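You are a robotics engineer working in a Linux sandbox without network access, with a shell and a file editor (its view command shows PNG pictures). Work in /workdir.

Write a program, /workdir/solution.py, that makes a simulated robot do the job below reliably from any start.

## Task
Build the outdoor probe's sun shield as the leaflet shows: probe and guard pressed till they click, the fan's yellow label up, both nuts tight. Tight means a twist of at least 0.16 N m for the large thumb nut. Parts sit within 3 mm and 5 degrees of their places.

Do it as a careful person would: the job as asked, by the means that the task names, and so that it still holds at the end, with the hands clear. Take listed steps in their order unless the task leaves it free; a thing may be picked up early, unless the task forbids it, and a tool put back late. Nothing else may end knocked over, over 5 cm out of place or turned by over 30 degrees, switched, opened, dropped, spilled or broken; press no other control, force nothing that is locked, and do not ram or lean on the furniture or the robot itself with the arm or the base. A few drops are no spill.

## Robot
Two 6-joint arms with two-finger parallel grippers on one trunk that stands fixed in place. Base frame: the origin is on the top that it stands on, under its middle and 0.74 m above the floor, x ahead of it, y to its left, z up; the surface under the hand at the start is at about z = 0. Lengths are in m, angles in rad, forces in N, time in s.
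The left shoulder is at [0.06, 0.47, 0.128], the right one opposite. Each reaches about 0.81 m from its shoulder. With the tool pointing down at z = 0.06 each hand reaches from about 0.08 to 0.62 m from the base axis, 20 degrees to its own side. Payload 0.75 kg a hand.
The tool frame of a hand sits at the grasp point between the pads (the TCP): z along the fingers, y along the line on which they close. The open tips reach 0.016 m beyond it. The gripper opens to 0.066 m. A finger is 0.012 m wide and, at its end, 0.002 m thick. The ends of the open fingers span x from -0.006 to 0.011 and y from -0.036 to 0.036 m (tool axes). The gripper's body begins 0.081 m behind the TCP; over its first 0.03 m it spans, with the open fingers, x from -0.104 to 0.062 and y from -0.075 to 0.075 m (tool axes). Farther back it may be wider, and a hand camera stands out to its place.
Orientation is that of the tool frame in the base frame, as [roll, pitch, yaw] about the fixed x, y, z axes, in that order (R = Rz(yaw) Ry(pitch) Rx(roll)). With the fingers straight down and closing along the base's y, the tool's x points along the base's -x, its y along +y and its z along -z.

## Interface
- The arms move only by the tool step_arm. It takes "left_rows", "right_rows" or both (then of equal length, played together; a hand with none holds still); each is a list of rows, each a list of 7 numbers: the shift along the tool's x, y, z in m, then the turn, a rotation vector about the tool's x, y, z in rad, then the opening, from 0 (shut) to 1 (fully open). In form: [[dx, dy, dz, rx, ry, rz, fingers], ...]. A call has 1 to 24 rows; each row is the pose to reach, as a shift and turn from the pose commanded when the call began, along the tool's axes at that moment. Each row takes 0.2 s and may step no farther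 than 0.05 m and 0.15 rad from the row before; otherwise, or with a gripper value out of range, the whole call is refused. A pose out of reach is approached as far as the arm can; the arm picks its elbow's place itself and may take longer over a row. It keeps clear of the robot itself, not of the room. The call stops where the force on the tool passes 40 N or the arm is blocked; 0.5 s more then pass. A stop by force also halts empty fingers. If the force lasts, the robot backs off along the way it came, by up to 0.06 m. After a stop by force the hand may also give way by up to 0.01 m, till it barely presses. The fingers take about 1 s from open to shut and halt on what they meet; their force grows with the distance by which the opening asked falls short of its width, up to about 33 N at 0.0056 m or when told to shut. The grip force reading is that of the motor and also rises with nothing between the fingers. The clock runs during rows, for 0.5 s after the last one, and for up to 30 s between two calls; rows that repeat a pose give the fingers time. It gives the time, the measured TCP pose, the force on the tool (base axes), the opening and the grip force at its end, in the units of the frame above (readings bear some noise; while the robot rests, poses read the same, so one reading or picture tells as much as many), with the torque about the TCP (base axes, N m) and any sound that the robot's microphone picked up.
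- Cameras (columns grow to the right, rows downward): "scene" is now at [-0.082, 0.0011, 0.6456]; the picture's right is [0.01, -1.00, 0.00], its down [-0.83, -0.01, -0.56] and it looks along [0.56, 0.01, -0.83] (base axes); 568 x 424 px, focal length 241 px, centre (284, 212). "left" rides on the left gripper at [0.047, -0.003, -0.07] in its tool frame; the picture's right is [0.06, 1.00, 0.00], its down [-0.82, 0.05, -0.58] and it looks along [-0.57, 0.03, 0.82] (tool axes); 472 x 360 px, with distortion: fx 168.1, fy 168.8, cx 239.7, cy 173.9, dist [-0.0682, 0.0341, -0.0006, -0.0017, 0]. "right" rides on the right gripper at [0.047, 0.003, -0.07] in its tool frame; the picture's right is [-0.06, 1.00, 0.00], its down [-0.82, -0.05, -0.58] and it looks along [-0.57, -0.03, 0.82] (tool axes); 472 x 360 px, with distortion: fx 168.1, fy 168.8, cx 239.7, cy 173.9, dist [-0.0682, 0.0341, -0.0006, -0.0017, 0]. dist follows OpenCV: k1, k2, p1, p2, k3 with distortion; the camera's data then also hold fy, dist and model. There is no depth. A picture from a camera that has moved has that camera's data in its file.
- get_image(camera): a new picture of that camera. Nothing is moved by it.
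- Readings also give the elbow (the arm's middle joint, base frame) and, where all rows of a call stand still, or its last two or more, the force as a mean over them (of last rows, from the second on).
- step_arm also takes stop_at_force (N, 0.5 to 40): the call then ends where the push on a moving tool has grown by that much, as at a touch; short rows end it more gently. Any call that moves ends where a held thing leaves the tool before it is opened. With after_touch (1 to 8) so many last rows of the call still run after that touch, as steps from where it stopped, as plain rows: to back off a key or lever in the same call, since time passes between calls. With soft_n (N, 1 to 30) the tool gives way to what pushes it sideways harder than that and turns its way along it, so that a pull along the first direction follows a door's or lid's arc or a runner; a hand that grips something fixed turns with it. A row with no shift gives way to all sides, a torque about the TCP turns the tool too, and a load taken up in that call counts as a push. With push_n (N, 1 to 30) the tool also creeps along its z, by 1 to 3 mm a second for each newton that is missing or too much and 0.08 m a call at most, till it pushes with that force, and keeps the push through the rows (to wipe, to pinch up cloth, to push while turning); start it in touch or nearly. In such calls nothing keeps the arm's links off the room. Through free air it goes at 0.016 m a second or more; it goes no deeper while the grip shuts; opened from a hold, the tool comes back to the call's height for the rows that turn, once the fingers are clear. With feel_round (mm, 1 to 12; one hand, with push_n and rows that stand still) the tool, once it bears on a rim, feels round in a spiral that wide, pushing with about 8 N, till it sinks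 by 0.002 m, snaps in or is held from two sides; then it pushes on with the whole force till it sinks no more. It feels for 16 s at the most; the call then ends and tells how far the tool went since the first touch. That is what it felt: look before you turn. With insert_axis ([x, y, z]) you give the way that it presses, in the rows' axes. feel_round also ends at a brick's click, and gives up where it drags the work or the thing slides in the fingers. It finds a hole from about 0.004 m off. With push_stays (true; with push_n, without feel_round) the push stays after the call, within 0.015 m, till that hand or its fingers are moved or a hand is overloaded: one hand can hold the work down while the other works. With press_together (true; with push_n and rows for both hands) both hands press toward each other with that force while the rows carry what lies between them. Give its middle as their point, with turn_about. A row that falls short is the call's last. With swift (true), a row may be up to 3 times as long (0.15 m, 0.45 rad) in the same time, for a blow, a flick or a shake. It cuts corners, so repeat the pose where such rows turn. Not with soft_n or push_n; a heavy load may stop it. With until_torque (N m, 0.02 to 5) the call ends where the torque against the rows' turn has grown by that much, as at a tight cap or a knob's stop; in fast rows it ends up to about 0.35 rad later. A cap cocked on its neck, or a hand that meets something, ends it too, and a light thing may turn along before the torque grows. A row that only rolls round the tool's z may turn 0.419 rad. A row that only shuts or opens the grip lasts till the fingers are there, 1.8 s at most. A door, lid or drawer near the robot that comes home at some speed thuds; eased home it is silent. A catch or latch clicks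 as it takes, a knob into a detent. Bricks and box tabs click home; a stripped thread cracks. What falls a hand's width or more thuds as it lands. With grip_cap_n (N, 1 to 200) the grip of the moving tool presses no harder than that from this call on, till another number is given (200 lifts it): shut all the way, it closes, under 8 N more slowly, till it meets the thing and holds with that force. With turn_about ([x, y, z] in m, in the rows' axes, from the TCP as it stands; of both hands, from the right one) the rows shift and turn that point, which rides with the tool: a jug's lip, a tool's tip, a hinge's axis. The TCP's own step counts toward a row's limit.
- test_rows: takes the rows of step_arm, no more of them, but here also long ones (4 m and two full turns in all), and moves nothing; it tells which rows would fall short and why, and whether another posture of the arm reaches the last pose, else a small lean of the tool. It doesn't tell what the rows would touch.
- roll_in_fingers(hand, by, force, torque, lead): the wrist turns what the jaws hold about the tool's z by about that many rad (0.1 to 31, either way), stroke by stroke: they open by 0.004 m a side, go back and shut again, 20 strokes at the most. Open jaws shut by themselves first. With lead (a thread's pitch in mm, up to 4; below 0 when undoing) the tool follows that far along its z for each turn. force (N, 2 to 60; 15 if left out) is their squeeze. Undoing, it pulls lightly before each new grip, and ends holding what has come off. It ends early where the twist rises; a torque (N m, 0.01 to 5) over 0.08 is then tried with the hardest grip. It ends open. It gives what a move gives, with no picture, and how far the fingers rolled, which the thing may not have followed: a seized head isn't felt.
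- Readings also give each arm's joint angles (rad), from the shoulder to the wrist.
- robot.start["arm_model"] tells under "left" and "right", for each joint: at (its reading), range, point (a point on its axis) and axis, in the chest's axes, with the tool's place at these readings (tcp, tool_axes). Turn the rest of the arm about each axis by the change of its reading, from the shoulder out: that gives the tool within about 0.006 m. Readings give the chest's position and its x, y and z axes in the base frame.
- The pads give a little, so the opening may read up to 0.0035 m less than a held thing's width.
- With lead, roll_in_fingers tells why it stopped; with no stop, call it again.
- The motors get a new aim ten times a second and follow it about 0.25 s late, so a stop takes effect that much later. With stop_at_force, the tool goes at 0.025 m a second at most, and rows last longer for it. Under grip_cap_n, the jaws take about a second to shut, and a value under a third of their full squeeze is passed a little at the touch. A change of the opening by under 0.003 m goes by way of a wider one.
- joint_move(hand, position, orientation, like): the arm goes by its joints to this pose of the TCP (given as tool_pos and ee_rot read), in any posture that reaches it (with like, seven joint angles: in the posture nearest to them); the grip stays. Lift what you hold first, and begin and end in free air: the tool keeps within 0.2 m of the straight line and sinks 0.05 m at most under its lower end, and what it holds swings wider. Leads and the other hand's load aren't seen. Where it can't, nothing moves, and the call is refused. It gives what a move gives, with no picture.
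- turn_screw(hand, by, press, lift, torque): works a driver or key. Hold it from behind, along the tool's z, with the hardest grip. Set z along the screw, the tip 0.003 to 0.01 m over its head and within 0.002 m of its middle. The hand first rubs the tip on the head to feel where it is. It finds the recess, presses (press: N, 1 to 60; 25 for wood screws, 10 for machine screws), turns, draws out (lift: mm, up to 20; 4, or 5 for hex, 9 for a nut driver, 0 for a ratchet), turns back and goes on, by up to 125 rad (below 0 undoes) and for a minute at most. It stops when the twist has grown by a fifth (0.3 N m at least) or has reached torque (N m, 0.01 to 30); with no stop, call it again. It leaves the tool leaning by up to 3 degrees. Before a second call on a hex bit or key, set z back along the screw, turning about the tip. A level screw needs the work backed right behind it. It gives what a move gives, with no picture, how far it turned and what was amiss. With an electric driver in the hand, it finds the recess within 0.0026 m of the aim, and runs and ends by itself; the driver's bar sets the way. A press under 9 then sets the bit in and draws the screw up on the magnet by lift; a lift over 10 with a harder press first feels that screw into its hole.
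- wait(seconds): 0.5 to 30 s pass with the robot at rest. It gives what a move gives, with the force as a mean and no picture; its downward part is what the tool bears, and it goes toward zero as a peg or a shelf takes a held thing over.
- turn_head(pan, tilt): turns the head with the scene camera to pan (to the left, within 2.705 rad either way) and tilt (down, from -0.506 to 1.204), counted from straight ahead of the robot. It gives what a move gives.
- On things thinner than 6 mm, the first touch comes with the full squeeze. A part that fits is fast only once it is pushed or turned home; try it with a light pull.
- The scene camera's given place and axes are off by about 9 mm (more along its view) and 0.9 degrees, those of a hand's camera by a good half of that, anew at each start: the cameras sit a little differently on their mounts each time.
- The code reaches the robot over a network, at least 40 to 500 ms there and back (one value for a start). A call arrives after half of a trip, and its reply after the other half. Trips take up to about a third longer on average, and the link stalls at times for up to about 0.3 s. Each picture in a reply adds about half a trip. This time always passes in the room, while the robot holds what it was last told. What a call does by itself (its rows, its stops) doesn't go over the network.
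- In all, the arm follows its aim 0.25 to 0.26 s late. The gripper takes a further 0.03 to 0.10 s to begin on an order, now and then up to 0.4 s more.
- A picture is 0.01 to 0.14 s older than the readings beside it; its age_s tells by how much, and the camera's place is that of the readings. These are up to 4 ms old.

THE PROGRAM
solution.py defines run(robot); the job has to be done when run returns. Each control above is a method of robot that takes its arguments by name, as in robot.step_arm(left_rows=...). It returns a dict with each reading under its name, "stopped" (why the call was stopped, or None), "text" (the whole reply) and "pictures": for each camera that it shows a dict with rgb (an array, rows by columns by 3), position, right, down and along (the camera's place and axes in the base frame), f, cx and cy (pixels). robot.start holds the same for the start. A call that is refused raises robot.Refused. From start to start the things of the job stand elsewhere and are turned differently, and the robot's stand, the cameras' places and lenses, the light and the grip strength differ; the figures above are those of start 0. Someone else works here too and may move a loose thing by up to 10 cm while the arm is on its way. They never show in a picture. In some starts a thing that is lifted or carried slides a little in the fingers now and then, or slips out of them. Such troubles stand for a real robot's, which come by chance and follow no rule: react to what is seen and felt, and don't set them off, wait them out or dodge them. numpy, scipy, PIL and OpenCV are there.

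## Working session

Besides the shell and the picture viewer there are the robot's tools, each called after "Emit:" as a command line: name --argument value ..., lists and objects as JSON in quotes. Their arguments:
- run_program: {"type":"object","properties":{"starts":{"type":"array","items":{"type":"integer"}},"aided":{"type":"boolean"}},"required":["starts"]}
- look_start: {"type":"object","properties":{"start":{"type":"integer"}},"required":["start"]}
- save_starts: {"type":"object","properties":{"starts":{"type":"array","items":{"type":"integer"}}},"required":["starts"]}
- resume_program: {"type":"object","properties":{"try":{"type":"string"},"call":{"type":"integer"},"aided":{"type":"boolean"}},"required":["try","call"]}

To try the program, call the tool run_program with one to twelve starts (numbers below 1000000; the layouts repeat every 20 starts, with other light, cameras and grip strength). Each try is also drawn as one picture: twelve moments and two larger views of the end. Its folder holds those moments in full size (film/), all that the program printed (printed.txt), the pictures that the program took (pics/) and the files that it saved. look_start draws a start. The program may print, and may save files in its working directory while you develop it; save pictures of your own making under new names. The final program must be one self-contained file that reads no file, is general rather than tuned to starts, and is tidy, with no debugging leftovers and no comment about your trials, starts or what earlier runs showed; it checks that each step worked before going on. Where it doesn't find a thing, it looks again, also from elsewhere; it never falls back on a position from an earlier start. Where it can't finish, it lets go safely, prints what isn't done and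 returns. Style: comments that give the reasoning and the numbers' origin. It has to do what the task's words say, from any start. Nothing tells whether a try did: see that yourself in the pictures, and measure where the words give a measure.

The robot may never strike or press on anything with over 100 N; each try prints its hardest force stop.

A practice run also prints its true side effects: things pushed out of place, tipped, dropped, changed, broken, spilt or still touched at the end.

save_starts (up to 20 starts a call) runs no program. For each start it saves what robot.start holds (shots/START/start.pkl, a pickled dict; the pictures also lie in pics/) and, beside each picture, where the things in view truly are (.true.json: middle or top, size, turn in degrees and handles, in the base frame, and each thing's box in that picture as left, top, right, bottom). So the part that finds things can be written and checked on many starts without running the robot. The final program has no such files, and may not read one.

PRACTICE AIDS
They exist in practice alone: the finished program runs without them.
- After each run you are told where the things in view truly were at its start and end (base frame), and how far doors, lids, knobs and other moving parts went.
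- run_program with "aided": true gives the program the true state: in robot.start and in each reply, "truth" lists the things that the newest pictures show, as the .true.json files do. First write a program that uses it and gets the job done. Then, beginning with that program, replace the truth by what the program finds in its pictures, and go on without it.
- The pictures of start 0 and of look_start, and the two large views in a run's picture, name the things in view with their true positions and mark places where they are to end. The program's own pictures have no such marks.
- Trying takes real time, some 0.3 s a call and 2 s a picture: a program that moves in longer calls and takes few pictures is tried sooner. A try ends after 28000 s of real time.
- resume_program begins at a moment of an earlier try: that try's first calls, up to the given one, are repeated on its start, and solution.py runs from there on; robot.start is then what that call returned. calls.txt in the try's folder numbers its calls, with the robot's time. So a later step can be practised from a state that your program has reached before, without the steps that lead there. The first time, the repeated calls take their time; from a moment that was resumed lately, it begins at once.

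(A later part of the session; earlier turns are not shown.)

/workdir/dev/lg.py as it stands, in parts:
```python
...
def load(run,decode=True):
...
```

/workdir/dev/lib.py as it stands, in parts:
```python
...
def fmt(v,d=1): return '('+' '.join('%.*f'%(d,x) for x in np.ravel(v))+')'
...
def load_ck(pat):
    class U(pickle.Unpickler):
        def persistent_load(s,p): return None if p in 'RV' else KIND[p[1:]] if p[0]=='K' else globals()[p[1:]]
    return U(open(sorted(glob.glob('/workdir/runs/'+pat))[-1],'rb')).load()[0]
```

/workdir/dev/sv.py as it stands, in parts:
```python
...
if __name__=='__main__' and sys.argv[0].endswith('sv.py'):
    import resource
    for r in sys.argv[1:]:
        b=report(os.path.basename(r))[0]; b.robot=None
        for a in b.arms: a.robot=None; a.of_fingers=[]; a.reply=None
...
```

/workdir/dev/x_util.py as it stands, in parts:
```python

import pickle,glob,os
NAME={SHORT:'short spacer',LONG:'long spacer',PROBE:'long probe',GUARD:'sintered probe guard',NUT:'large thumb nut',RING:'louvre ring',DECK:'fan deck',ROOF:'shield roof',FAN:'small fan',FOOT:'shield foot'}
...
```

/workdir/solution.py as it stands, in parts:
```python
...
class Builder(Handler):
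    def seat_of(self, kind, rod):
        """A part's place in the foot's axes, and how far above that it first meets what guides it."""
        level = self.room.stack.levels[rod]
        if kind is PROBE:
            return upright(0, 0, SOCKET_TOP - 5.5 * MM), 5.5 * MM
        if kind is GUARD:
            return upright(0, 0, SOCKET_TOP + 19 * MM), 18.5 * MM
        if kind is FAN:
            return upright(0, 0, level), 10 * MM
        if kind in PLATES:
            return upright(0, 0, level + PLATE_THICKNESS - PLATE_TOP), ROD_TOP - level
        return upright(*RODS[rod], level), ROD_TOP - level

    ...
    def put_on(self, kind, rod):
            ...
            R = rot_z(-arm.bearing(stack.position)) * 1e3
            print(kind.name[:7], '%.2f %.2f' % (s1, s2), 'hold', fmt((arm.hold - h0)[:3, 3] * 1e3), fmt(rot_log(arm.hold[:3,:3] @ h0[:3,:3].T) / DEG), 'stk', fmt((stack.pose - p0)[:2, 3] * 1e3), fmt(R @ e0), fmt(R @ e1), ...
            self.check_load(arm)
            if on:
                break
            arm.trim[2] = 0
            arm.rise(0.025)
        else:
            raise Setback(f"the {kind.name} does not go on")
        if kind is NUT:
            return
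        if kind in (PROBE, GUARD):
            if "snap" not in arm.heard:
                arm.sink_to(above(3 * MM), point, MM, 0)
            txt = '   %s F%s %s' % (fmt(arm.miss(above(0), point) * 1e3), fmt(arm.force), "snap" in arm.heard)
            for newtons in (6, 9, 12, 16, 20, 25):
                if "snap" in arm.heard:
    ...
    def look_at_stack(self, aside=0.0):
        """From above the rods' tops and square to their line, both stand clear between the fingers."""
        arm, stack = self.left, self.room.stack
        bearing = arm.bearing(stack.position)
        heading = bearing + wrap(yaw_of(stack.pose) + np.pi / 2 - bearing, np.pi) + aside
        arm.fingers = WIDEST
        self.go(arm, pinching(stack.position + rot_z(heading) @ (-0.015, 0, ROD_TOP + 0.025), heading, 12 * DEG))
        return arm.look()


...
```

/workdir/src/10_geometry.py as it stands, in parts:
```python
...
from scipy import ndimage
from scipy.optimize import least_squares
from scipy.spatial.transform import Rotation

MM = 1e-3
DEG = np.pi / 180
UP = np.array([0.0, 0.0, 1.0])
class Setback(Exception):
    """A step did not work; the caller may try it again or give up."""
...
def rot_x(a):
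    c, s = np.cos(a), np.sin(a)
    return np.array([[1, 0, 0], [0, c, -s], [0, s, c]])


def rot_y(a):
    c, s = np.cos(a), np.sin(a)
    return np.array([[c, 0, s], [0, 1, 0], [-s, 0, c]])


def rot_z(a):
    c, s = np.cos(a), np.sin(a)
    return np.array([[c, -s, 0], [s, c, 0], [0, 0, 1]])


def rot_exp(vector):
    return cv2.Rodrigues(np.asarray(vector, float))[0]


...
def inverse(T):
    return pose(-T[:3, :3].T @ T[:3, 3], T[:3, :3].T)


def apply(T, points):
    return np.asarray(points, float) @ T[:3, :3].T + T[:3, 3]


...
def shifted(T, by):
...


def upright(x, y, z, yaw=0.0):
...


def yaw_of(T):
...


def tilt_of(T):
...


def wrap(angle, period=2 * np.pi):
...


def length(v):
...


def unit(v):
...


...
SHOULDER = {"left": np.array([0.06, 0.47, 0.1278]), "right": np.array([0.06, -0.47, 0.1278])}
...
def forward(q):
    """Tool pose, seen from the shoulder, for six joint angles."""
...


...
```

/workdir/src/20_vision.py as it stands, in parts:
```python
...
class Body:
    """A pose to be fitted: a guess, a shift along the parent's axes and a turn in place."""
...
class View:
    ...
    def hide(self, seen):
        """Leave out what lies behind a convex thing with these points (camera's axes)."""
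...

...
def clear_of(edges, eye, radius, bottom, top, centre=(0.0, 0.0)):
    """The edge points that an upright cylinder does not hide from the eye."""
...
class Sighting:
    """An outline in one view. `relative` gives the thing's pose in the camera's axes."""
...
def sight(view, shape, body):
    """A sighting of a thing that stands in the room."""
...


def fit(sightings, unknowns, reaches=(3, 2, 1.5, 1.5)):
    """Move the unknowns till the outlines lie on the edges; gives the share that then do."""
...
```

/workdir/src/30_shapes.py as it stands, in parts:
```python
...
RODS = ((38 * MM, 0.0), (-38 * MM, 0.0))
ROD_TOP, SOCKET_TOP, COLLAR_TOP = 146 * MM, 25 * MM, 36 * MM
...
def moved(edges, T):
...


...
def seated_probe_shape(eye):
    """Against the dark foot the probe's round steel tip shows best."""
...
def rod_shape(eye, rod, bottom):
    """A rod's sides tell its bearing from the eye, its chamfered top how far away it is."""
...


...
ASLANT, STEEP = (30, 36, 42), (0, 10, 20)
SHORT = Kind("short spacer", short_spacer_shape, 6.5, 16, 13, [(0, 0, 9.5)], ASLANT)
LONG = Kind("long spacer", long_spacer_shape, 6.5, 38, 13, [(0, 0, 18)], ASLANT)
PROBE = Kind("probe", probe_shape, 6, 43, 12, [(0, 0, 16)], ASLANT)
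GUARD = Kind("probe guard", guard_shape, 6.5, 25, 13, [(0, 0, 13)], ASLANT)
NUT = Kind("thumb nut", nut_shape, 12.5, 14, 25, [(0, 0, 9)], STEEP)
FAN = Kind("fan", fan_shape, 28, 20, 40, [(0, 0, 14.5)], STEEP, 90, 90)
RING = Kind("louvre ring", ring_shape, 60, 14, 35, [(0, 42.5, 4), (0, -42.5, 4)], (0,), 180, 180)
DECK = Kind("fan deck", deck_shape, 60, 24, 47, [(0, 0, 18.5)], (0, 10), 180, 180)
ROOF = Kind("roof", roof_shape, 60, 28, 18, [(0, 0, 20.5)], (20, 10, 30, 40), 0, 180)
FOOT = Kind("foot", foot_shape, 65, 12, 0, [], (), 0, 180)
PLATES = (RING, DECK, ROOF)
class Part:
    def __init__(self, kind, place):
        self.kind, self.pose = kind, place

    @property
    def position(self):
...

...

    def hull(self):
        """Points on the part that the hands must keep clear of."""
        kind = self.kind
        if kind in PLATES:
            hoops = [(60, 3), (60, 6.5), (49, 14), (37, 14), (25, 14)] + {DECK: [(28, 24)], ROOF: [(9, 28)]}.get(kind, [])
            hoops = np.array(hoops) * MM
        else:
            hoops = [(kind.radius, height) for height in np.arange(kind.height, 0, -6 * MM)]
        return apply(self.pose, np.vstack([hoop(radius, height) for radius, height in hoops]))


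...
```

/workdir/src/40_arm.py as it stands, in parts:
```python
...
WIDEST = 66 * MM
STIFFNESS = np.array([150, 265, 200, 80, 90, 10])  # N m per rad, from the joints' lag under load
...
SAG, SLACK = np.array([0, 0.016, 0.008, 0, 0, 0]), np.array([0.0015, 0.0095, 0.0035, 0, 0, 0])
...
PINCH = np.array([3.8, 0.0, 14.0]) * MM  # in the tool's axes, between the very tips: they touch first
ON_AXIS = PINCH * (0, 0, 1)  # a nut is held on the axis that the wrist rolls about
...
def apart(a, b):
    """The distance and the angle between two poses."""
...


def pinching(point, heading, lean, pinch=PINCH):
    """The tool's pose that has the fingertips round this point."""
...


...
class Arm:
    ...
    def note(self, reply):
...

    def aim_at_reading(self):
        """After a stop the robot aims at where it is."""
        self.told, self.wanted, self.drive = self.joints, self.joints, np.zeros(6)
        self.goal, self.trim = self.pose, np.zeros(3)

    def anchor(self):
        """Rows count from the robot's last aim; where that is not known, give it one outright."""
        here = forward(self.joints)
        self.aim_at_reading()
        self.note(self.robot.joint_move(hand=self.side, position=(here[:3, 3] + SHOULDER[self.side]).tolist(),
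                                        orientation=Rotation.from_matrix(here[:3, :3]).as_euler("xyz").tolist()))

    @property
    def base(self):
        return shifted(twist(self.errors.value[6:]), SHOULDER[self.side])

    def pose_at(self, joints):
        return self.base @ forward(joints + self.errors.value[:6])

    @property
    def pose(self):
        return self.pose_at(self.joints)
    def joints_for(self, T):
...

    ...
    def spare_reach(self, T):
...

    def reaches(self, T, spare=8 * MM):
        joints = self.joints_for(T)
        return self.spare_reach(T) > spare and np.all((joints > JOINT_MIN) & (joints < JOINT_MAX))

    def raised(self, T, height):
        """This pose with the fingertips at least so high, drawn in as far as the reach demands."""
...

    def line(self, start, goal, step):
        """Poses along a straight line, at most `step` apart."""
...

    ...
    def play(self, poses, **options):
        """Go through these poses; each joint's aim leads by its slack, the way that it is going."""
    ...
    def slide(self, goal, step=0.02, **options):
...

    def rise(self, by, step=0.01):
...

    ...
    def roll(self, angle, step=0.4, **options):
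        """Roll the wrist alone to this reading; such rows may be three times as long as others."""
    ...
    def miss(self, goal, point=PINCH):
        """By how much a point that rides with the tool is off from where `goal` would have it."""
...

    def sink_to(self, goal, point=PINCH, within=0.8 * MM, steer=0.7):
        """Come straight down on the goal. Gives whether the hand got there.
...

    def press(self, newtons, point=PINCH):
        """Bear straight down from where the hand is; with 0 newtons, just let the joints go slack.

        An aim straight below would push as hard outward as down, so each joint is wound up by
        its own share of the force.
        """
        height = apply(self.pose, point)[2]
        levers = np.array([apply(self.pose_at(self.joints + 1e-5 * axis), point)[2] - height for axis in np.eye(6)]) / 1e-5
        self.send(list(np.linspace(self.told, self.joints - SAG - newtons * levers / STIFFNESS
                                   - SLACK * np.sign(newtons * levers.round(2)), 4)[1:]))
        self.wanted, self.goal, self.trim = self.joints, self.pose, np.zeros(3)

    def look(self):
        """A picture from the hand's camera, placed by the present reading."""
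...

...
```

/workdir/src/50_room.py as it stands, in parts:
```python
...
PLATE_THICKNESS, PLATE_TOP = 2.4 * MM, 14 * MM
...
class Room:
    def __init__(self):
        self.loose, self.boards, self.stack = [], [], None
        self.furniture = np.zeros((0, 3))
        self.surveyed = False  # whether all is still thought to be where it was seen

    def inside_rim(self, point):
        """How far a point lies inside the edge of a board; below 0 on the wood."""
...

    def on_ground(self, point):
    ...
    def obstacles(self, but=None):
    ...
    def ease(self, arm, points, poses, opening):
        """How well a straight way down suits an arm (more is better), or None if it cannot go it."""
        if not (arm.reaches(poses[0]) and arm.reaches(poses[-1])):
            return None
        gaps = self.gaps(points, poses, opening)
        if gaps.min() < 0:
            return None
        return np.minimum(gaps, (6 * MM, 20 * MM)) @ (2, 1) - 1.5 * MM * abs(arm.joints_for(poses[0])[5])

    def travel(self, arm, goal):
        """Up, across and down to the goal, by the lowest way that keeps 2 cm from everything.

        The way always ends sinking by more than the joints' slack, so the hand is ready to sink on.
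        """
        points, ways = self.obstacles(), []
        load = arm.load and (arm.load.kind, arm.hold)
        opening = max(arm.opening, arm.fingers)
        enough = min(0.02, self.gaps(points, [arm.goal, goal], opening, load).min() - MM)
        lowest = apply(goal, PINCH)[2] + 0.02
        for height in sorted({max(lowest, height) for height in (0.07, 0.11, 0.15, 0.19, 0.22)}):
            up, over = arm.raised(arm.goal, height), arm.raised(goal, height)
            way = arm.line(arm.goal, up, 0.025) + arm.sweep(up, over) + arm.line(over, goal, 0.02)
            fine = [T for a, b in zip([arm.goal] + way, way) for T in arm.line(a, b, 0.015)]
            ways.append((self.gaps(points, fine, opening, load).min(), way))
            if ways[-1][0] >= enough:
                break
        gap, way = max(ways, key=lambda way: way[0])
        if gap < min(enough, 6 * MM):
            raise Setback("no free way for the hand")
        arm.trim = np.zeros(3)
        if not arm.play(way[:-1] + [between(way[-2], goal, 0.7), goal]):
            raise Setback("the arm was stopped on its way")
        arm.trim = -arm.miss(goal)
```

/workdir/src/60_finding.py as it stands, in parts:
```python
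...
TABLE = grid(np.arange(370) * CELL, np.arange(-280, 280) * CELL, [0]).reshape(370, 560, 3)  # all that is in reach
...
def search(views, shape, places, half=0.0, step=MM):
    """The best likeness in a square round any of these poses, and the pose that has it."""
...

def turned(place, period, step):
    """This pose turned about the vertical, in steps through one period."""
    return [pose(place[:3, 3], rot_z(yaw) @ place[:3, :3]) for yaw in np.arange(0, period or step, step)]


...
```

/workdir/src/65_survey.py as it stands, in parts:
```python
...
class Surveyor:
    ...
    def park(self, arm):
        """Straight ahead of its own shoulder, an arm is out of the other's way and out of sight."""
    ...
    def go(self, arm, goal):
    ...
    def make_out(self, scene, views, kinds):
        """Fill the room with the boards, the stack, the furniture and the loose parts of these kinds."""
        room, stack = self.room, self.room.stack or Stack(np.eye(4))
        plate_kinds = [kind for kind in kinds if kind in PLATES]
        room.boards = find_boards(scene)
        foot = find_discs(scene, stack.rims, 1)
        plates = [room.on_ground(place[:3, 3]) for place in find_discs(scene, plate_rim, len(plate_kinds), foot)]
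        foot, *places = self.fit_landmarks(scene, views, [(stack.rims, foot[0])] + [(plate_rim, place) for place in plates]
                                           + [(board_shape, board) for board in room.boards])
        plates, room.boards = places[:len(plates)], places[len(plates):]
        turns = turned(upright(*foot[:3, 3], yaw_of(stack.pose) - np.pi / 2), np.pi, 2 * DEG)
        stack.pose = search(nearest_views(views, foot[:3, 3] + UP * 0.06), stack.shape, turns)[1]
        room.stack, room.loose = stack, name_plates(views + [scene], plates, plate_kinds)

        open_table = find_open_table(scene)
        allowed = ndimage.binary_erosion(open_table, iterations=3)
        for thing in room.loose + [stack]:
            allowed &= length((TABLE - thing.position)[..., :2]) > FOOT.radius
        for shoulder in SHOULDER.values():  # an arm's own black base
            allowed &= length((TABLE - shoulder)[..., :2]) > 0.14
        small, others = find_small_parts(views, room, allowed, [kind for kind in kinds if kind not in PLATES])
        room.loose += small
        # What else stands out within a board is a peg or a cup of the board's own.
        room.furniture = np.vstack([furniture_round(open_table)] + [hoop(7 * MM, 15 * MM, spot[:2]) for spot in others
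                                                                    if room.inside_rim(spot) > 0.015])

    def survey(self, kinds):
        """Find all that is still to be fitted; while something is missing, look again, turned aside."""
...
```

```bash
cd /workdir && sed -i 's/        for shoulder in SHOULDER.values():  # an arm.s own black base/        allowed \&= (TABLE[..., 0] > 0.23) | (abs(TABLE[..., 1]) < 0.37)  # not the arms'"'"' own black bases/; /allowed &= length((TABLE - shoulder)/d' src/65_survey.py && ls runs | tr '\n' ' ' && cut -c1-150 runs/018*/printed.txt | head -50
```

```text
002_start1 003_start0 004_start0 005_start0 005_start20 006_start1 007_start0 007_start1 007_start2 007_start3 007_start4 007_start5 007_start6 007_start7 007_start8 007_start9 008_start0 008_start2 008_start3 008_start5 009_start2 009_start5 010_start2 011_start0 011_start5 011_start6 012_start0 012_start5 012_start6 013_start0 013_start5 013_start6 014_start0 014_start5 014_start6 015_start0 015_start2 015_start5 016_start5 017_start5 018_start5 019_start10 019_start11 019_start12 019_start13 019_start14 019_start15 019_start16 019_start17 019_start18 019_start19 019_start2 019_start3 024_start100 024_start101 024_start102 024_start103 024_start104 024_start105 024_start106 024_start107 024_start108 024_start109 restored 014_start5/ck_837.4_0.3656_418_16.pkl 837.4 0.3658
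tip 0.78 (0.1 -0.1) thumb n 0.87 0.64 hold (-0.1 -0.0 0.1) (0.9 1.2 -0.2) stk (0.2 0.7) (-0.6 -0.3 1.4) (-0.1 -0.1 0.9) True
on 904 (-0.5 1.5 146.6) q0.10 lag1 o22.8 (5 -7 2) 0.01 (-0.0 0.4 147.0)T0 15.0 ft (0.2 0.4 0.0)T0 -88.0 
roll 915 (-3.3 0.1 146.7) q2.84 lag10 o23.7 (2 -5 0) 0.06 (-3.0 -0.6 146.0)T0 46.0 ft (-1.8 -0.6 0.0)T0 -90.0 
roll 926 (-3.7 0.5 146.8) q2.84 lag11 o23.1 (-1 1 -3) 0.0 
roll 936 (-4.0 -0.4 148.8) q2.84 lag12 o23.7 (-2 2 -2) 0.03 (-4.0 -0.6 145.0)T0 118.0 ft (-1.8 -1.6 0.0)T0 -91.0 
roll 946 (-4.4 -0.3 149.4) q2.84 lag12 o22.8 (1 -3 0) 0.02 
roll 958 (-4.6 -1.3 150.3) q2.77 lag0 o22.8 (-2 4 0) -0.19 (-5.0 -1.6 143.0)T0 -140.0 ft (-2.8 -1.6 0.0)T0 -92.0 stopped in row 15 (left hand): the to
t 964 (-4.3 -1.8 150.6) q0.08 lag23 o23.4 (2 -4 5) -0.06 
t 966 (-4.4 -1.9 150.6) q0.18 lag17 o23.1 (1 -2 -0) -0.1 (-5.0 -1.6 143.0)T0 -140.0 ft (-2.8 -1.6 0.0)T0 -92.0 
t 969 (-4.6 -2.1 150.7) q0.26 lag44 o22.7 (-2 2 0) 0.14 
t 971 (-4.7 -2.0 150.6) q0.34 lag60 o22.8 (0 -1 3) 0.28 (-5.0 -1.6 143.0)T0 -143.0 ft (-2.8 -1.6 0.0)T0 -92.0 
t 973 (-4.8 -1.6 150.6) q0.43 lag66 o23.0 (-0 0 3) 0.33 
end 976 (-3.9 -1.3 187.7) q0.47 lag31 o33.9 (-5 6 -3) -0.03 (-5.0 -1.6 143.0)T0 -147.0 ft (-2.8 -1.6 0.0)T0 -92.0 
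tip 0.82 (-0.1 0.2) thumb n 0.74 0.72 hold (-0.2 -0.1 -0.1) (0.1 2.9 0.1) stk (-2.5 -1.5) (-0.1 0.0 2.5) (0.5 0.4 -2.2) True
on 1045 (-0.3 1.1 149.0) q0.22 lag31 o22.8 (-0 1 2) 0.0 (0.0 -0.0 147.0)T0 85.0 ft (-0.4 -0.1 0.0)T0 -92.0 
roll 1056 (-0.8 3.5 144.7) q2.81 lag40 o23.4 (-3 4 0) 0.03 (0.0 3.0 146.0)T0 115.0 ft (1.6 2.9 0.0)T0 -89.0 
roll 1068 (0.4 3.1 144.2) q2.81 lag41 o23.2 (-0 1 1) 0.04 
roll 1079 (0.6 3.4 144.0) q2.82 lag30 o23.2 (-1 1 0) 0.03 (0.0 4.0 145.0)T0 -174.0 ft (2.6 3.9 0.0)T0 -89.0 
roll 1091 (0.9 3.3 143.9) q2.82 lag32 o23.2 (1 -0 -0) 0.03 
roll 1103 (0.8 3.4 143.6) q2.81 lag37 o23.2 (0 0 -0) 0.05 (0.0 4.0 143.0)T0 -100.0 ft (2.6 3.9 0.0)T0 -89.0 
roll 1116 (1.3 3.5 143.7) q2.80 lag46 o23.2 (-0 -0 -0) 0.12 
roll 1126 (-0.2 4.3 143.3) q-0.58 lag0 o23.2 (2 -2 0) -0.07 (1.0 4.0 141.0)T0 167.0 ft (2.6 3.9 0.0)T0 -90.0 stopped in row 8 (left hand): the torque 
t 1131 (-0.0 4.4 143.1) q-0.50 lag14 o23.0 (3 -3 9) -0.01 
t 1133 (-0.1 4.6 142.9) q-0.40 lag9 o23.0 (3 -2 6) -0.03 (1.0 4.0 141.0)T0 156.0 ft (2.6 3.9 0.0)T0 -90.0 
t 1136 (0.1 4.9 142.4) q-0.29 lag8 o23.0 (2 -2 6) -0.05 
t 1138 (0.2 5.0 142.1) q-0.19 lag5 o23.0 (0 -1 4) -0.09 (1.0 4.0 141.0)T0 144.0 ft (2.6 3.9 0.0)T0 -90.0 
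t 1140 (0.1 5.3 142.0) q-0.09 lag5 o23.0 (0 0 4) -0.04 
t 1142 (0.1 5.5 141.9) q0.00 lag12 o22.8 (-1 1 6) -0.14 (1.0 4.0 141.0)T0 134.0 ft (2.6 3.9 0.0)T0 -90.0 
t 1145 (-0.0 5.9 141.6) q0.10 lag16 o22.8 (1 0 3) -0.09 
t 1147 (0.1 5.9 141.5) q0.16 lag57 o23.0 (0 2 5) 0.37 (1.0 4.0 141.0)T0 129.0 ft (2.6 3.9 0.0)T0 -90.0 
end 1151 (-0.0 4.3 178.2) q0.19 lag20 o33.9 (-0 -1 -3) 0.01 (1.0 4.0 141.0)T0 129.0 ft (2.6 3.9 0.0)T0 -90.0 
real 1041 s cpu 5 s
```

```bash
cd /workdir && python - <<'E'
p='src/40_arm.py'; s=open(p).read()
a=s.index('    def aim_at_reading'); b=s.index('    @property\n    def base')
s=s[:a]+'''    def aim_at_reading(self):
        """At the start and after a stop the robot aims at about where it is."""
        self.told, self.wanted, self.drive = self.joints, self.joints, np.zeros(6)
        self.goal, self.trim = self.pose, np.zeros(3)
        self.adrift = True

    def anchor(self):
        """Rows count from the robot's last aim; where that is not known, give it one outright."""
        self.aim_at_reading()
        aim = forward(self.told - SAG)
        try:
            self.note(self.robot.joint_move(hand=self.side, position=(aim[:3, 3] + SHOULDER[self.side]).tolist(),
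                                            orientation=Rotation.from_matrix(aim[:3, :3]).as_euler("xyz").tolist(),
                                            like=list(self.reply[self.side + "_joint angles"])))
        except self.robot.Refused:
            return
        self.told, self.adrift = self.told - SAG, False

'''+s[b:]
s=s.replace('''    def reaches(self, T, spare=8 * MM):
        joints = self.joints_for(T)
        return self.spare_reach(T) > spare and np.all''','''    def reaches(self, T):
        joints = self.joints_for(T)
        return self.spare_reach(T) > 6 * MM and np.all''')
s=s.replace('''    def press(self, newtons''','''    def wiggle(self, point):
        """Stir a little round the vertical through this point, so that a caught part finds its way."""
        middle = pose(apply(self.goal, point))
        self.play([middle @ upright(size * np.cos(2 * angle), size * np.sin(2 * angle), 0, size / RODS[0][0] * np.sin(3 * angle))
                   @ inverse(middle) @ self.goal
                   for angle, size in zip(np.linspace(0, 2 * np.pi, 23), 1.5 * MM * np.minimum(3 * np.hanning(23), 1))])

    def press(self, newtons''')
open(p,'w').write(s)

p='src/50_room.py'; s=open(p).read()
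s=s.replace('''        return np.minimum(gaps, (6 * MM, 20 * MM)) @ (2, 1) - 1.5 * MM * abs(arm.joints_for(poses[0])[5])
''','''        # Within 3 cm of full stretch the arm follows small steps poorly.
        return (np.minimum(gaps, (6 * MM, 20 * MM)) @ (2, 1) + 0.6 * min(arm.spare_reach(poses[-1]), 0.03)
                - 1.5 * MM * abs(arm.joints_for(poses[0])[5]))
''')
s=s.replace('''        points, ways = self.obstacles(), []
''','''        if arm.adrift:
            arm.anchor()
        points, ways = self.obstacles(), []
''')
open(p,'w').write(s)

p='src/60_finding.py'; s=open(p).read()
s=s.replace('''def turned(place''','''def settle(views, shape, guesses, spread, reaches=(3, 2, 1.5, 1.5)):
    """Fit a thing from each of these poses; gives the best share of its outline and that pose."""
    bodies = [Body(guess, spread) for guess in guesses]
    shares = [fit([sight(view, shape, body) for view in views], [body.change], reaches) for body in bodies]
    return max(shares), bodies[np.argmax(shares)].pose


def turned(place''')
open(p,'w').write(s)

p='src/30_shapes.py'; s=open(p).read()
s=s.replace("[(0, 0, 9.5)], ASLANT)","[(0, 0, 9.5), (0, 0, 13.5)], ASLANT)")
s=s.replace("[(0, 0, 9)], STEEP)","[(0, 0, 8), (0, 0, 11.5)], STEEP)")
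s=s.replace('''        self.kind, self.pose = kind, place
''','''        self.kind, self.pose = kind, place
        self.failed = []  # grasps that did not work on it
''')
open(p,'w').write(s)
E
cat > src/70_handling.py <<'E'


# ----------------------------------------------------------------------------
# Taking parts up and setting them down
# ----------------------------------------------------------------------------

PLAY = 11 * MM  # how much wider than a part the fingers come down round it
HOVER = 22 * MM  # how far above a part's top they stop for a look
FIXED = 1e-4  # the spread of an angle that is known
ANY_LEAN = np.array([30, 20, 40, 10, 0, 50]) * DEG


def column(T, lowest, highest):
    """Poses straight above this one, about a centimetre apart."""
    return [shifted(T, UP * height) for height in np.linspace(lowest, highest, 2 + int((highest - lowest) / 0.012))]


def ways_to_hold(hold, place, period):
    """The tool's poses that bring a held part to this place, however it is turned there."""
    return [turn @ inverse(hold) for turn in turned(place, 2 * np.pi, period or 15 * DEG)]


class Grasp:
    """Fingertips round the point `grip` of a part; the hand is turned from the part's yaw and leans."""

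    def __init__(self, part, grip, turn, lean):
        self.part, self.grip, self.turn, self.lean = part, grip, turn, lean

    @property
    def pose(self):
        place = self.part.pose
        return pinching(apply(place, self.grip), yaw_of(place) + self.turn, self.lean)

    def hold_from(self, tool):
        """The part's pose in the tool's axes, once the jaws have centred it and squared it up."""
        hold = inverse(tool) @ self.part.pose
        turn = rot_exp(np.cross(hold[:3, 2], unit(hold[:3, 2] * (1, 0, 1)))) @ hold[:3, :3]
        return pose(apply(hold, self.grip) * (1, 0, 1) - turn @ self.grip, turn)

    def doubt(self):
        """What counts against it: a grip near the top, and having failed from about this side."""
        alike = sum(abs(wrap(self.turn - other.turn, np.pi)) < 20 * DEG for other in self.part.failed)
        return 2 * (self.grip[2] - self.part.kind.grips[0, 2]) + 0.02 * alike


class Handler(Surveyor):
    def carry(self, arm, goal):
        self.go(arm, goal)
        self.check_load(arm)

    def check_load(self, arm):
        if arm.opening < 0.6 * arm.load.kind.width:
            kind, arm.load, self.room.surveyed = arm.load.kind, None, False
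            raise Setback(f"the {kind.name} has slipped out of the fingers")

    def best_grasp(self, arm, part, leans, suits=lambda hold: True):
        """The roomiest grasp whose hold suits what is to come, or None."""
        kind, points, options = part.kind, self.room.obstacles(but=part), []
        for rank, lean in enumerate(leans):
            for grip in kind.grips:
                for turn in np.arange(0, 2 * np.pi, kind.square_on or 15 * DEG):
                    grasp = Grasp(part, grip, turn, lean)
                    ease = self.room.ease(arm, points, column(grasp.pose, 0, kind.height + HOVER - grip[2]), kind.width + PLAY)
                    if ease is not None:
                        options.append((ease - 3 * MM * rank - grasp.doubt(), grasp))
        unsuited = set()
        for _, grasp in sorted(options, key=lambda option: -option[0]):
            sort_of_hold = grasp.lean, *grasp.grip, kind.period and grasp.turn
            if sort_of_hold not in unsuited and suits(grasp.hold_from(grasp.pose)):
                return grasp
            unsuited.add(sort_of_hold)
        return None

    def locate(self, part, view):
        """Measure a loose part from close by; someone may have moved it meanwhile."""
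        kind, place = part.kind, part.pose
        guesses, spread = [place], [3 * MM, 3 * MM, 0.4 * MM, FIXED, FIXED, 0.1 if kind.period else FIXED]
        if kind is NUT and abs(self.room.inside_rim(part.position)) < kind.radius + 4 * MM:
            # With one side on a board's rim, a nut leans by some 20 degrees.
            guesses += turned(place @ pose(3 * MM * UP, rot_x(20 * DEG)), 2 * np.pi, 45 * DEG)
            spread[2:5] = 2 * MM, 0.15, 0.15
        share, place = settle([view], kind.shape, [search([view], kind.shape, [guess], 8 * MM)[1] for guess in guesses], spread)
        if share < 0.5:
            self.room.surveyed = False
            raise Setback(f"the {kind.name} is not where it was")
        part.pose = place

    def take(self, arm, grasp):
        part, kind = grasp.part, grasp.part.kind
        arm.fingers = WIDEST
        self.go(arm, arm.raised(grasp.pose, part.position[2] + kind.height + HOVER))
        self.locate(part, arm.look())
        arm.fingers = kind.width + PLAY
        if arm.sink_to(grasp.pose) or length(arm.miss(grasp.pose)) < 2 * MM:
            arm.grip(0)
        if not -4 * MM < arm.opening - kind.width < 2 * MM:  # the pads give by up to 3.5 mm
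            part.failed.append(grasp)
            self.let_go(arm, kind.width + PLAY, kind.height + 0.01)
            raise Setback(f"the fingers do not get hold of the {kind.name}")
        arm.load, arm.hold = part, grasp.hold_from(arm.pose)
        self.room.loose.remove(part)

    def measure_hold(self, arm, view):
        """See how the load sits in the fingers, then hide it in the view. Gives the share that showed."""
        kind = arm.load.kind
        # What slides in the fingers stays between them, goes mostly up or down, and swings about their tips.
        plumb = pose(PINCH, rot_y(np.arctan2(-arm.goal[2, 0], -arm.goal[2, 2])))
        swing = Body(np.eye(4), [0.6 * MM, 0.5 * MM, 2 * MM, 0.05 if kind in PLATES else 0.02, 0.08, 0.04])
        hold = inverse(plumb) @ arm.hold
        share = fit([Sighting(view, kind.shape, lambda: inverse(arm.mount.pose) @ plumb @ swing.pose @ hold, [swing.change])],
                    [swing.change])
        arm.hold = plumb @ swing.pose @ hold
        view.hide(Part(kind, inverse(arm.mount.pose) @ arm.hold).hull())
        return share

    def let_go(self, arm, opening, away):
        """Open, and draw the fingers straight up, slowly at first."""
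        arm.load = None
        arm.grip(opening)
        clear = shifted(arm.goal, UP * 0.012)
        arm.play(arm.line(arm.goal, clear, 4 * MM) + arm.line(clear, arm.raised(shifted(arm.goal, UP * away), 0), 0.015))

    def free_spots(self, kind):
        """Level places with room round them, from which the left hand can take such a part."""
        room, points = self.room, self.room.obstacles()
        spots = np.array([spot for spot in room.open_spots if abs(room.inside_rim(spot)) > kind.radius + 0.012])
        gaps = KDTree(points[:, :2]).query(spots[:, :2])[0] - kind.radius
        stretch = sum(np.maximum(length((spots - shoulder)[:, :2]) - 0.5, 0) for shoulder in SHOULDER.values())
        tried, places = [], []
        for k in np.argsort(0.15 * stretch - np.minimum(gaps, 0.045)):
            if gaps[k] > 0.012 and len(tried) < 12 and all(length(spots[k] - spot) > 0.04 for spot in tried):
                tried.append(spots[k])
                places += [place for place in turned(room.on_ground(spots[k]), kind.square_on, 15 * DEG)
                           if self.best_grasp(self.left, Part(kind, place), kind.leans[:1])]
        return places

    def best_way_down(self, arm, kind, hold, places):
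        """The tool's pose that stands a part so held on the first of these places that it can."""
        points = self.room.obstacles()
        for place in places:
            goals = ways_to_hold(hold, place, kind.square_on)
            eases = [self.room.ease(arm, points, column(goal, 0, 0.04), kind.width + PLAY) or 0 for goal in goals]
            if max(eases) > 0.025:
                return goals[np.argmax(eases)]
        return None

    def set_down(self, arm, places):
        part, kind = arm.load, arm.load.kind
        goal = self.best_way_down(arm, kind, arm.hold, places)
        if goal is None:
            raise Setback(f"there is no room to set the {kind.name} down")
        place = goal @ arm.hold
        self.carry(arm, shifted(goal, UP * 0.025))
        self.measure_hold(arm, arm.look())
        arm.sink_to(place @ inverse(arm.hold), arm.hold[:3, 3], 0.4 * MM)
        self.check_load(arm)
        standing = arm.pose @ arm.hold
        self.let_go(arm, kind.width + PLAY, kind.height + 0.01)
        part.pose, part.failed = upright(*standing[:2, 3], place[2, 3], yaw_of(standing)), []
        self.room.loose.append(part)
E
cat > src/80_building.py <<'E'


# ----------------------------------------------------------------------------
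# Putting the parts on
# ----------------------------------------------------------------------------

THREAD_START = ROD_TOP - 6 * MM  # a nut drops this far down a rod before its thread takes
# Where a part does not go on at once, these offsets (mm, away from the shoulder and across) are tried.
NUDGES = ((-0.4, 0, 0), (-1.4, 0, 0), (0.6, 0, 0), (-0.4, 1.2, 0), (-0.4, -1.2, 0))


class Builder(Handler):
    def seat_of(self, kind, rod):
        """A part's place in the foot's axes, and how far above that it first meets what guides it."""
        level = THREAD_START if kind is NUT else self.room.stack.levels[rod]
        if kind is PROBE:
            return upright(0, 0, SOCKET_TOP - 5.5 * MM), 5.5 * MM
        if kind is GUARD:
            return upright(0, 0, SOCKET_TOP + 19 * MM), 18.5 * MM
        if kind is FAN:
            return upright(0, 0, level), 10 * MM
        if kind in PLATES:
            return upright(0, 0, level + PLATE_THICKNESS - PLATE_TOP), ROD_TOP - level
        return upright(*RODS[rod], level), ROD_TOP - level

    def best_way_on(self, kind, rod, hold):
        """The seat, turned as suits the left hand best, and how far above it that has to let go."""
        stack, points, options = self.room.stack, self.room.obstacles(), []
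        seat, entry = self.seat_of(kind, rod)
        for short in np.arange(0, 21, 5) * MM if kind in (RING, SHORT, LONG) else [0]:
            for goal in ways_to_hold(hold, stack.pose @ seat, kind.period):
                ease = self.room.ease(self.left, points, column(goal, short, entry + 15 * MM), kind.width + 6 * MM)
                if ease is not None:
                    options.append((ease - short / 3, inverse(stack.pose) @ goal @ hold, short))
        return max(options, key=lambda option: option[0])[1:] if options else None

    def measure_stack(self, view):
        """Gives whether the stack shows within a centimetre of where it was."""
        stack = self.room.stack
        share, place = settle([view], stack.shape, [stack.pose, search([view], stack.shape, [stack.pose], 0.01)[1]],
                              [2 * MM, 2 * MM, 0.1 * MM, FIXED, FIXED, 0.04], (5, 3, 2, 1.5))
        if share > 0.4:
            stack.pose = upright(*place[:2, 3], stack.position[2], yaw_of(place))
        return share > 0.4

    def look_at_stack(self, aside=0.0):
        """From above the rods' tops and square to their line, both stand clear between the fingers."""
        arm, stack = self.left, self.room.stack
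        bearing = arm.bearing(stack.position)
        heading = bearing + wrap(yaw_of(stack.pose) + np.pi / 2 - bearing, np.pi) + aside
        arm.fingers = WIDEST
        self.go(arm, arm.raised(pinching(stack.position + rot_z(heading) @ (-0.015, 0, 0), heading, 12 * DEG), ROD_TOP + 0.03))
        view = arm.look()
        self.measure_stack(view)
        return view

    def fetch(self, kind, rod):
        """End with such a part in the left hand; one that it cannot take well is first moved."""
        parts = sorted((part for part in self.room.loose if part.kind is kind),
                       key=lambda part: length(part.position - SHOULDER["left"]) + len(part.failed))
        for _ in range(2):
            for part in parts:
                grasp = self.best_grasp(self.left, part, kind.leans, lambda hold: self.best_way_on(kind, rod, hold))
                if grasp:
                    return self.take(self.left, grasp)
            self.move_nearer(kind, parts)
        raise Setback(f"the left hand cannot take the {kind.name}")

    def move_nearer(self, kind, parts):
        places = self.free_spots(kind)
        for part in parts:
            for arm in self.arms:
                grasp = self.best_grasp(arm, part, kind.leans if kind is RING else ANY_LEAN,
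                                        lambda hold: self.best_way_down(arm, kind, hold, places) is not None)
                if grasp:
                    self.take(arm, grasp)
                    return self.set_down(arm, places)
        self.room.surveyed = False
        raise Setback(f"no {kind.name} is found that a hand can take")

    def guide_offset(self, view, kind, rod):
        """How far the tip that a part has to go over shows from where the stack as a whole puts it."""
        stack = self.room.stack
        if kind is GUARD:  # the probe's plug has some play in its socket
            plug = pose(-5.5 * MM * UP)
            _, socket = settle([view], lambda eye: moved(seated_probe_shape(eye - plug[:3, 3]), plug),
                               [shifted(stack.pose, UP * SOCKET_TOP)], [0.4 * MM, 0.4 * MM, 0.3 * MM, 0.05, 0.05, FIXED],
                               (5, 3, 2, 1.5))
            return (apply(socket @ plug, UP * PROBE.height) - stack.position) * (1, 1, 0)
        if kind in (SHORT, LONG, NUT):
            _, place = settle([view], lambda eye: rod_shape(eye, RODS[rod], max(stack.levels[rod] + 2 * MM, ROD_TOP - 0.021)),
                              [stack.pose], [MM, MM, 0.3 * MM, FIXED, FIXED, FIXED], (2.5, 2, 1.5))
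            return (place[:3, 3] - stack.position) * (1, 1, 0)
        return np.zeros(3)

    def start_on(self, kind, rod):
        """Bring the held part a few millimetres onto its guide. Gives its seat and where to let go."""
        arm, stack = self.left, self.room.stack
        entry = self.seat_of(kind, rod)[1]
        for nudge in NUDGES:
            way = self.best_way_on(kind, rod, arm.hold)
            if way is None:
                break
            seat, short = way
            self.carry(arm, arm.raised(shifted(stack.pose @ seat @ inverse(arm.hold), UP * (entry + HOVER + (kind is NUT) * 0.018)), 0))
            view = arm.look()
            if self.measure_hold(arm, view) < 0.4:
                break
            if kind not in PLATES:  # a plate hides the stack
                self.measure_stack(view)
            offset = self.guide_offset(view, kind, rod) + rot_z(arm.bearing(stack.position)) @ nudge * MM
            goal, point = shifted(stack.pose @ seat @ inverse(arm.hold), offset + UP * entry), arm.hold[:3, 3]
            arm.sink_to(shifted(goal, 2 * MM * UP), point)
            sunk = arm.sink_to(shifted(goal, -5 * MM * UP), point, 2 * MM, steer=0)
            self.check_load(arm)
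            if "snap" in arm.heard or sunk and length(arm.miss(goal, point)[:2]) < 3 * MM:
                return seat, short
            arm.trim[2] = 0
            arm.rise(0.02)
        raise Setback(f"the {kind.name} does not go on")

    def click_home(self, goal, point):
        arm = self.left
        if "snap" not in arm.heard:
            arm.sink_to(shifted(goal, 3 * MM * UP), point, MM, steer=0)
        for newtons in (6, 9, 12, 16, 20, 25):
            if "snap" not in arm.heard:
                arm.press(newtons, point)
        arm.press(0)
        return "snap" in arm.heard

    def lower_home(self, goal, point):
        """A hole may catch where a rod's thread ends, 13 mm down; past that the way is smooth."""
        arm = self.left
        past_thread = arm.miss(goal, point)[2] - 14 * MM
        for height, within in [(past_thread, 2.5 * MM)] * int(past_thread > 0.01) + [(0, MM)]:
            if arm.miss(goal, point)[2] > height + 0.02:
                arm.slide(shifted(goal, UP * (height + 8 * MM)), 6 * MM)
            for _ in range(3):
                if arm.sink_to(shifted(goal, UP * height), point, within, steer=0) or arm.miss(goal, point)[2] < height + 2.5 * MM:
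                    break
                arm.wiggle(point)
            else:
                return False
        return True

    def put_on(self, kind, rod):
        arm, stack = self.left, self.room.stack
        arm.heard = ""
        seat, short = self.start_on(kind, rod)
        goal, point = shifted(stack.pose @ seat @ inverse(arm.hold), UP * short), arm.hold[:3, 3]
        if not (self.click_home if kind in (PROBE, GUARD) else self.lower_home)(goal, point):
            raise Setback(f"the {kind.name} does not go home")
        if kind is ROOF:  # it comes to rest just where the threads end
            arm.press(4, point)
            arm.wiggle(point)
        self.let_go(arm, kind.width + 6 * MM, max(ROD_TOP + 0.02 - apply(arm.pose, PINCH)[2], 0.02))
        stack.add(Part(kind, seat), rod)

    def sits_well(self, view, part):
        stack = self.room.stack
        def shape(eye):
            edges = (seated_probe_shape if part.kind is PROBE else part.kind.shape)(eye)
            for rod in apply(inverse(part.pose), np.c_[RODS, (ROD_TOP, ROD_TOP)]):
                edges = clear_of(edges, eye, 4 * MM, -1, rod[2], rod[:2])
            return edges
        tilt = 0.05 if part.kind.period or part.kind in (PROBE, GUARD) else 0.01
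        share, place = settle([view], shape, [stack.pose @ part.pose], [0.5 * MM, 0.5 * MM, 2 * MM, tilt, tilt, 0.02], (5, 3, 2, 1.5))
        return share > 0.45 and abs(place[2, 3] - stack.position[2] - part.position[2]) < 3 * MM and tilt_of(place) < 5 * DEG

    def check_seat(self):
        stack = self.room.stack
        return any(self.sits_well(self.look_at_stack(aside), stack.fitted[-1]) for aside in (0.0, 0.5, -0.5))

    def at_nut(self, rod, work):
        """Put the open fingers round a nut from straight above, do this work, and take them away."""
        arm, stack = self.left, self.room.stack
        self.look_at_stack()
        # At this height the fingertips meet the knurl both before and after its 6 mm way down.
        point = apply(stack.pose, (*RODS[rod], THREAD_START + 5 * MM))
        goals = [pinching(point, arm.bearing(point), lean * DEG, ON_AXIS) for lean in range(6)]
        goal = next((goal for goal in goals if arm.spare_reach(goal) > 0.022), goals[-1])
        arm.fingers = NUT.width + PLAY
        self.go(arm, arm.raised(shifted(goal, UP * 0.018), 0))
        done = (arm.sink_to(goal, ON_AXIS) or length(arm.miss(goal, ON_AXIS)) < 2 * MM) and work()
        self.let_go(arm, NUT.width + PLAY, 0.025)
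        return done

    def run_down(self):
        """Spin the nut in long strokes, lightly held, till it turns harder: some six turns."""
        arm = self.left
        for _ in range(8):
            arm.grip(NUT.width + 8 * MM, rest=2)
            arm.roll(-STROKE)
            arm.grip(NUT.width - 4 * MM, rest=2)
            if not arm.roll(STROKE, until_torque=0.12):
                break

    def pull_tight(self):
        """Turn the nut on in small steps; gives whether it came tight within a quarter turn.

        The torque reading wanders by 0.1 N m, so the twist is taken from how much more the wrist
        lags behind its aim than it does with open fingers.
        """
        arm = self.left
        arm.roll(-1.0)
        arm.roll(-0.8, 0.05)
        free_lag, twist_now = arm.told[5] - arm.joints[5], 0.0
        arm.grip(0)
        while twist_now < TIGHT and arm.told[5] < 0.8:
            arm.roll(arm.told[5] + (0.07 if twist_now < 0.4 * TIGHT else 0.035), 0.035)
            twist_now = STIFFNESS[5] * (arm.told[5] - arm.joints[5] - free_lag)
        return twist_now >= TIGHT

    def tighten(self, rod, loose=True):
        for _ in range(4):
            if loose:
                self.at_nut(rod, self.run_down)
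            loose = not self.at_nut(rod, self.pull_tight)
            if not loose:
                return
        raise Setback("a thumb nut does not come tight")


STROKE = 2.85
TIGHT = 0.28
E
cat > src/90_run.py <<'E'


# ----------------------------------------------------------------------------
# The job
# ----------------------------------------------------------------------------

# The leaflet's order: what goes on, and on which rod.
STEPS = ([(PROBE, 0), (GUARD, 0)] + 3 * [(RING, 0), (SHORT, 0), (SHORT, 1)]
         + [(DECK, 0), (FAN, 0), (LONG, 0), (LONG, 1), (ROOF, 0), (NUT, 0), (NUT, 1)])
ATTEMPTS = 6  # at any one step


class Job(Builder):
    def __init__(self, robot):
        super().__init__(robot)
        self.todo = list(STEPS)

    def step(self):
        kind, rod = self.todo[0]
        if not self.room.surveyed:
            self.survey([kind for kind, _ in self.todo])
            self.look_at_stack()
        self.fetch(kind, rod)
        self.put_on(kind, rod)
        self.check_seat()
        self.todo.pop(0)
        if kind is NUT:
            self.tighten(rod)

    def free_hands(self):
        for arm in self.arms:
            if arm.load:
                self.check_load(arm)
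                self.set_down(arm, self.free_spots(arm.load.kind))

    def persist(self, action):
        for _ in range(ATTEMPTS):
            try:
                self.free_hands()
                return action()
            except Setback as setback:
                print("Setback:", setback)
        raise Setback("too many setbacks")

    def build(self):
        while self.todo:
            self.persist(self.step)
        self.tighten(0, loose=False)
        self.look_at_stack()
        for arm in self.arms:
            self.park(arm)


def run(robot):
    Job(robot).build()
E
python - <<'E'
p='/workdir/src/50_room.py'; s=open(p).read()
s=s.replace('''    def hull(self):
        rods''','''    def add(self, part, rod):
        self.fitted.append(part)
        if part.kind in PLATES:
            self.levels = [level + PLATE_THICKNESS for level in self.levels]
        elif part.kind in (SHORT, LONG, NUT):
            self.levels[rod] += part.kind.height

    def hull(self):
        rods''')
s=s.replace('''        self.furniture = np.zeros((0, 3))
''','''        self.furniture = self.open_spots = np.zeros((0, 3))
''')
open(p,'w').write(s)
p='/workdir/src/65_survey.py'; s=open(p).read()
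s=s.replace('''        for thing in room.loose + [stack]:
            allowed &= length((TABLE - thing.position)[..., :2]) > FOOT.radius
        allowed &= (TABLE[..., 0] > 0.23) | (abs(TABLE[..., 1]) < 0.37)  # not the arms' own black bases
''','''        allowed &= (TABLE[..., 0] > 0.23) | (abs(TABLE[..., 1]) < 0.37)  # not the arms' own black bases
        room.open_spots = TABLE[::5, ::5][allowed[::5, ::5]]
        for thing in room.loose + [stack]:
            allowed &= length((TABLE - thing.position)[..., :2]) > FOOT.radius
''')
open(p,'w').write(s)
p='/workdir/src/10_geometry.py'; s=open(p).read()
s=s.replace("from scipy.optimize import least_squares\n","from scipy.spatial import KDTree\n").replace("import re\n\n","")
open(p,'w').write(s)
E
sed -i 's/^import pickle,glob,os/import pickle,glob,os,re,sys/' dev/x_util.py
cat > dev/plan.py <<'E'
# offline feasibility: plays the whole job on a surveyed room without a robot
exec(open('/workdir/dev/lib.py').read())
for r in sys.argv[1:]:
    b=load_ck(os.path.basename(r)+'/room.pkl'); out=[]; t=time.process_time(); room=b.room
    def take(arm,g):
        k=g.part.kind; gp=room.gaps(room.obstacles(but=g.part),column(g.pose,0,.03),k.width+PLAY)[0]; sp=arm.spare_reach(g.pose)
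        out.append(('' if arm is b.left else 'R')+('/%.0f'%(g.lean/DEG) if g.lean!=k.leans[0] and arm is b.left or g.lean>.6 else '')+('^' if g.doubt()>0 else '')+('g%.1f'%(gp*1e3) if gp<.002 else '')+('s%.0f'%(sp*1e3) if sp<.025 else ''))
        arm.load,arm.hold=g.part,g.hold_from(g.pose); room.loose.remove(g.part)
    def set_down(arm,places):
        arm.load.pose=b.best_way_down(arm,arm.load.kind,arm.hold,places)@arm.hold; room.loose.append(arm.load); arm.load=None; out.append('>')
    b.take,b.set_down=take,set_down
    for kind,rod in STEPS:
        out.append(' '+NAME[kind].split()[-1][:2] if kind not in (SHORT,LONG) else ' '+kind.name[0].upper())
        try: b.fetch(kind,rod); seat,short=b.best_way_on(kind,rod,b.left.hold); sp=b.left.spare_reach(shifted(room.stack.pose@seat@inverse(b.left.hold),UP*b.seat_of(kind,rod)[1])); out.append(('+%.0f'%(short*1e3) if short else '')+('e%.0f'%(sp*1e3) if sp<.03 else ''))
        except Setback as e: out.append('FAIL'+''.join(fmt(p.position*1e3,0) for p in room.loose if p.kind is kind)); seat=b.seat_of(kind,rod)[0]
        room.stack.add(Part(kind,seat),rod)
    print(r[14:],'%.0fs'%(time.process_time()-t),''.join(out),flush=True)
E
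export OMP_NUM_THREADS=1; (python dev/sv.py runs/024_start10? >/tmp/a.txt 2>&1 & python dev/sv.py runs/019_start1? >/tmp/b.txt 2>&1; wait); cut -c1-200 /tmp/b.txt; grep -v '\[\] \[\]' /tmp/a.txt
```

```text
10 21s 19 19 2 err 2.7 yaw 26 louvre ring low short spacer 0.56 false probe 0.53 (23 371) ['short spacer(316 -305 0)(2 -5 0)'] []
11 21s 19 19 2 err 1.9 yaw 88 louvre ring low thumb nut 0.52 false probe 0.50 (59 351) ['thumb nut(179 275 0)(4 -8 0)'] []
12 22s 19 19 2 err 3.5 yaw 87 louvre ring low thumb nut 0.74 false probe 0.51 (31 371) [] [('thumb nut', 22)]
13 20s 19 18 2 err 3.1 yaw 5 fan low short spacer 0.69 false short spacer 0.61 (318 -165) ['long spacer(384 -351 0)(93 337 0)'] []
14 18s 18 19 2 err 2.9 yaw 84 louvre ring low long spacer 0.54 false probe 0.50 (95 369) [] []
15 20s 19 18 2 err 1.9 yaw 65 louvre ring low fan 0.52 false probe 0.51 (93 -369) ['short spacer(302 -305 0)(60 131 5)'] []
16 21s 19 19 2 err 3.8 yaw 81 louvre ring low long spacer 0.53 false probe 0.50 (37 -361) ['short spacer(279 -276 5)(1 -6 0)', 'long spacer(340 -309 0)(-0 -6 0)'] [('thumb nut', 22)]
17 22s 19 19 2 err 4.4 yaw 89 louvre ring low short spacer 0.62 false short spacer 0.55 (351 -302) ['short spacer(351 -296 0)(31 30 5)'] [('thumb nut', 23), ('thumb nut', 21)]
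18 22s 17 19 2 err 2.6 yaw 83 louvre ring low long spacer 0.50 false probe 0.49 (97 -371) [] []
19 23s 19 19 2 err 2.7 yaw 89 louvre ring low long spacer 0.63 false probe 0.48 (35 365) [] []
rss 173
rss 175
```

```bash
cd /workdir; export OMP_NUM_THREADS=1; (python dev/plan.py runs/024_start10? >/tmp/a.txt 2>&1 & python dev/plan.py runs/019_start1? >/tmp/b.txt 2>&1; wait); cat /tmp/a.txt /tmp/b.txt
```

```text
100 25s  pr/36 gu ri+15 S+10 S+10 ri+20 S/42^g1.4 S/36+5 ri+5 SR>+5 SR> de fa/10 L/42s15+10 LR/40>+5 ro/30 nu nu/20
101 27s  pr gu ri+15 S+10 S+10 ri+20 S S/50s10> ri+5 SR>+5 SRg0.3> de fa/10 L+10 LR>+5 ro/40 nue17 nuR>
102 20s  pr gu ri+15 S+10 S+10 ri+20 S S/42+5 ri+5 SR>+5 SR>+5 de fa/20 L+10 L/36+5 ro/30 nu/20 nu/20g0.7
103 30s  pr gu/42s15 ri+15 S+10 S+10 ri+20 S+5 S+5 ri+5 SR> SR>+5 de faR> LR>+10 LR>+5 ro/40 nu/40>/10 nuR>
104 34s  prR> gu ri+15 S+10 S+10 ri+20 SR>+5 SR> ri+5 SR>+5 SR> de fa L+10 LR>+5 ro/30 nu nu/40>
105 27s  pr gu/36 ri+15 S+10 S+10 ri+20 Sg1.4+5 S ri+5 S+5 S de faR> L+10 L/20s24>+5 ro/30 nuR> nuR>
106 36s  pr gu ri+15 S+10 Sg1.3+10 ri+20 S/42 SR>+5 ri+5 SR>+5 SRg1.9>+5 de fa/50s22> L+5 LR>+5 ro/30 nu nu/20
107 29s  pr gu/50> ri+15 S+10 S+10 ri+20 S/36+5 S/42s18+5 ri+5 S/50s24>+5 SR>+5 de faR> L+5 LR>+10 ro/30 nu nu
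108 31s  pr guR> ri+15 S+10 S^g0.3+10 ri+20 S+5 S/42s22+5 ri+5 S/50s20>+5 SR>+5 de fa/40> L+5 LR>+10 ro nu/20 nuR>
109 26s  pr/42 gu ri+15 S+10 S+10 ri+20 S/42s15+5 SR> ri+5 SR>+5 SR> de faR> L+10 L+5 ro/30 nu nu/20
10 39s  pr guR> ri+15 S+10 S+10 ri+20 S/42+5 SR>+5 ri+5 SRg1.8>+5 SR>+5 de fa/50s19> L+10 LR>+5 ro/30 nuR> nu/40s24>
11 21s  pr gu ri+15 S+10 S+10 ri+20 S+5 S+5 ri+5 S+5 SR> de fa L+5 L/50>+5 ro/30 nu nu/20s15
12 26s  pr gu ri+15 S+10 S+10 rig0.7+20 S S/50s24>+5 ri+5 SR> SR>+5 de faR> L+10 LR>+10 ro/40 nu/10^ nu/20s22
13 29s  pr gu/42s25 ri+15 S+10 S+10 ri+20 S/42g1.5s22+5 SR> ri+5 SRg1.6>+5 SR> de faR> L+10 LFAIL ro/40s20 nue18 nuR>
14 19s  pr guR> ri+15 S+10 S+10 ri+20 S Sg0.2 ri+5 S+5 S de faR> L+10 LR>+5 ro/40 nu nu/20
15 17s  pr gu ri+15 S+10 S+10 ri+20 S/42+5 S/42+5 ri+5 SR> SFAIL de faR> L+5 L/42+15 ro/30 nu nu/10
16 30s  pr guR> ri+15 S+10 S/36+5 ri+20 S+5 S ri+5 SR>+5 SR>+5 de fa/10 L+5 LR/50g1.8>+10 ro/30 nu/20g1.8s15 nuR>
17 28s  pr gu ri+15 S+10 S+10 ri+20 S+5 S/36+5 ri+5 S/42s15+5 SR>+5 de fa/10 L+10 LR>+10 ro/30 nuRg1.8>e26 nuRg1.9>
18 27s  prR> guR> ri+15 S+10 S/36+5 ri+20 S S+5 ri+5 S/36g0.6+5 S/42+5 de faR> LR>+10 LR>+5 ro/30 nu nu/20
19 21s  pr guR/40> rig1.7+15 S+10 S+10 ri+20 S+5 S+5 ri+5 S+5 S/50s11>+5 de fa L+5 LR>+10 ro/30 nu nu/20s14
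```

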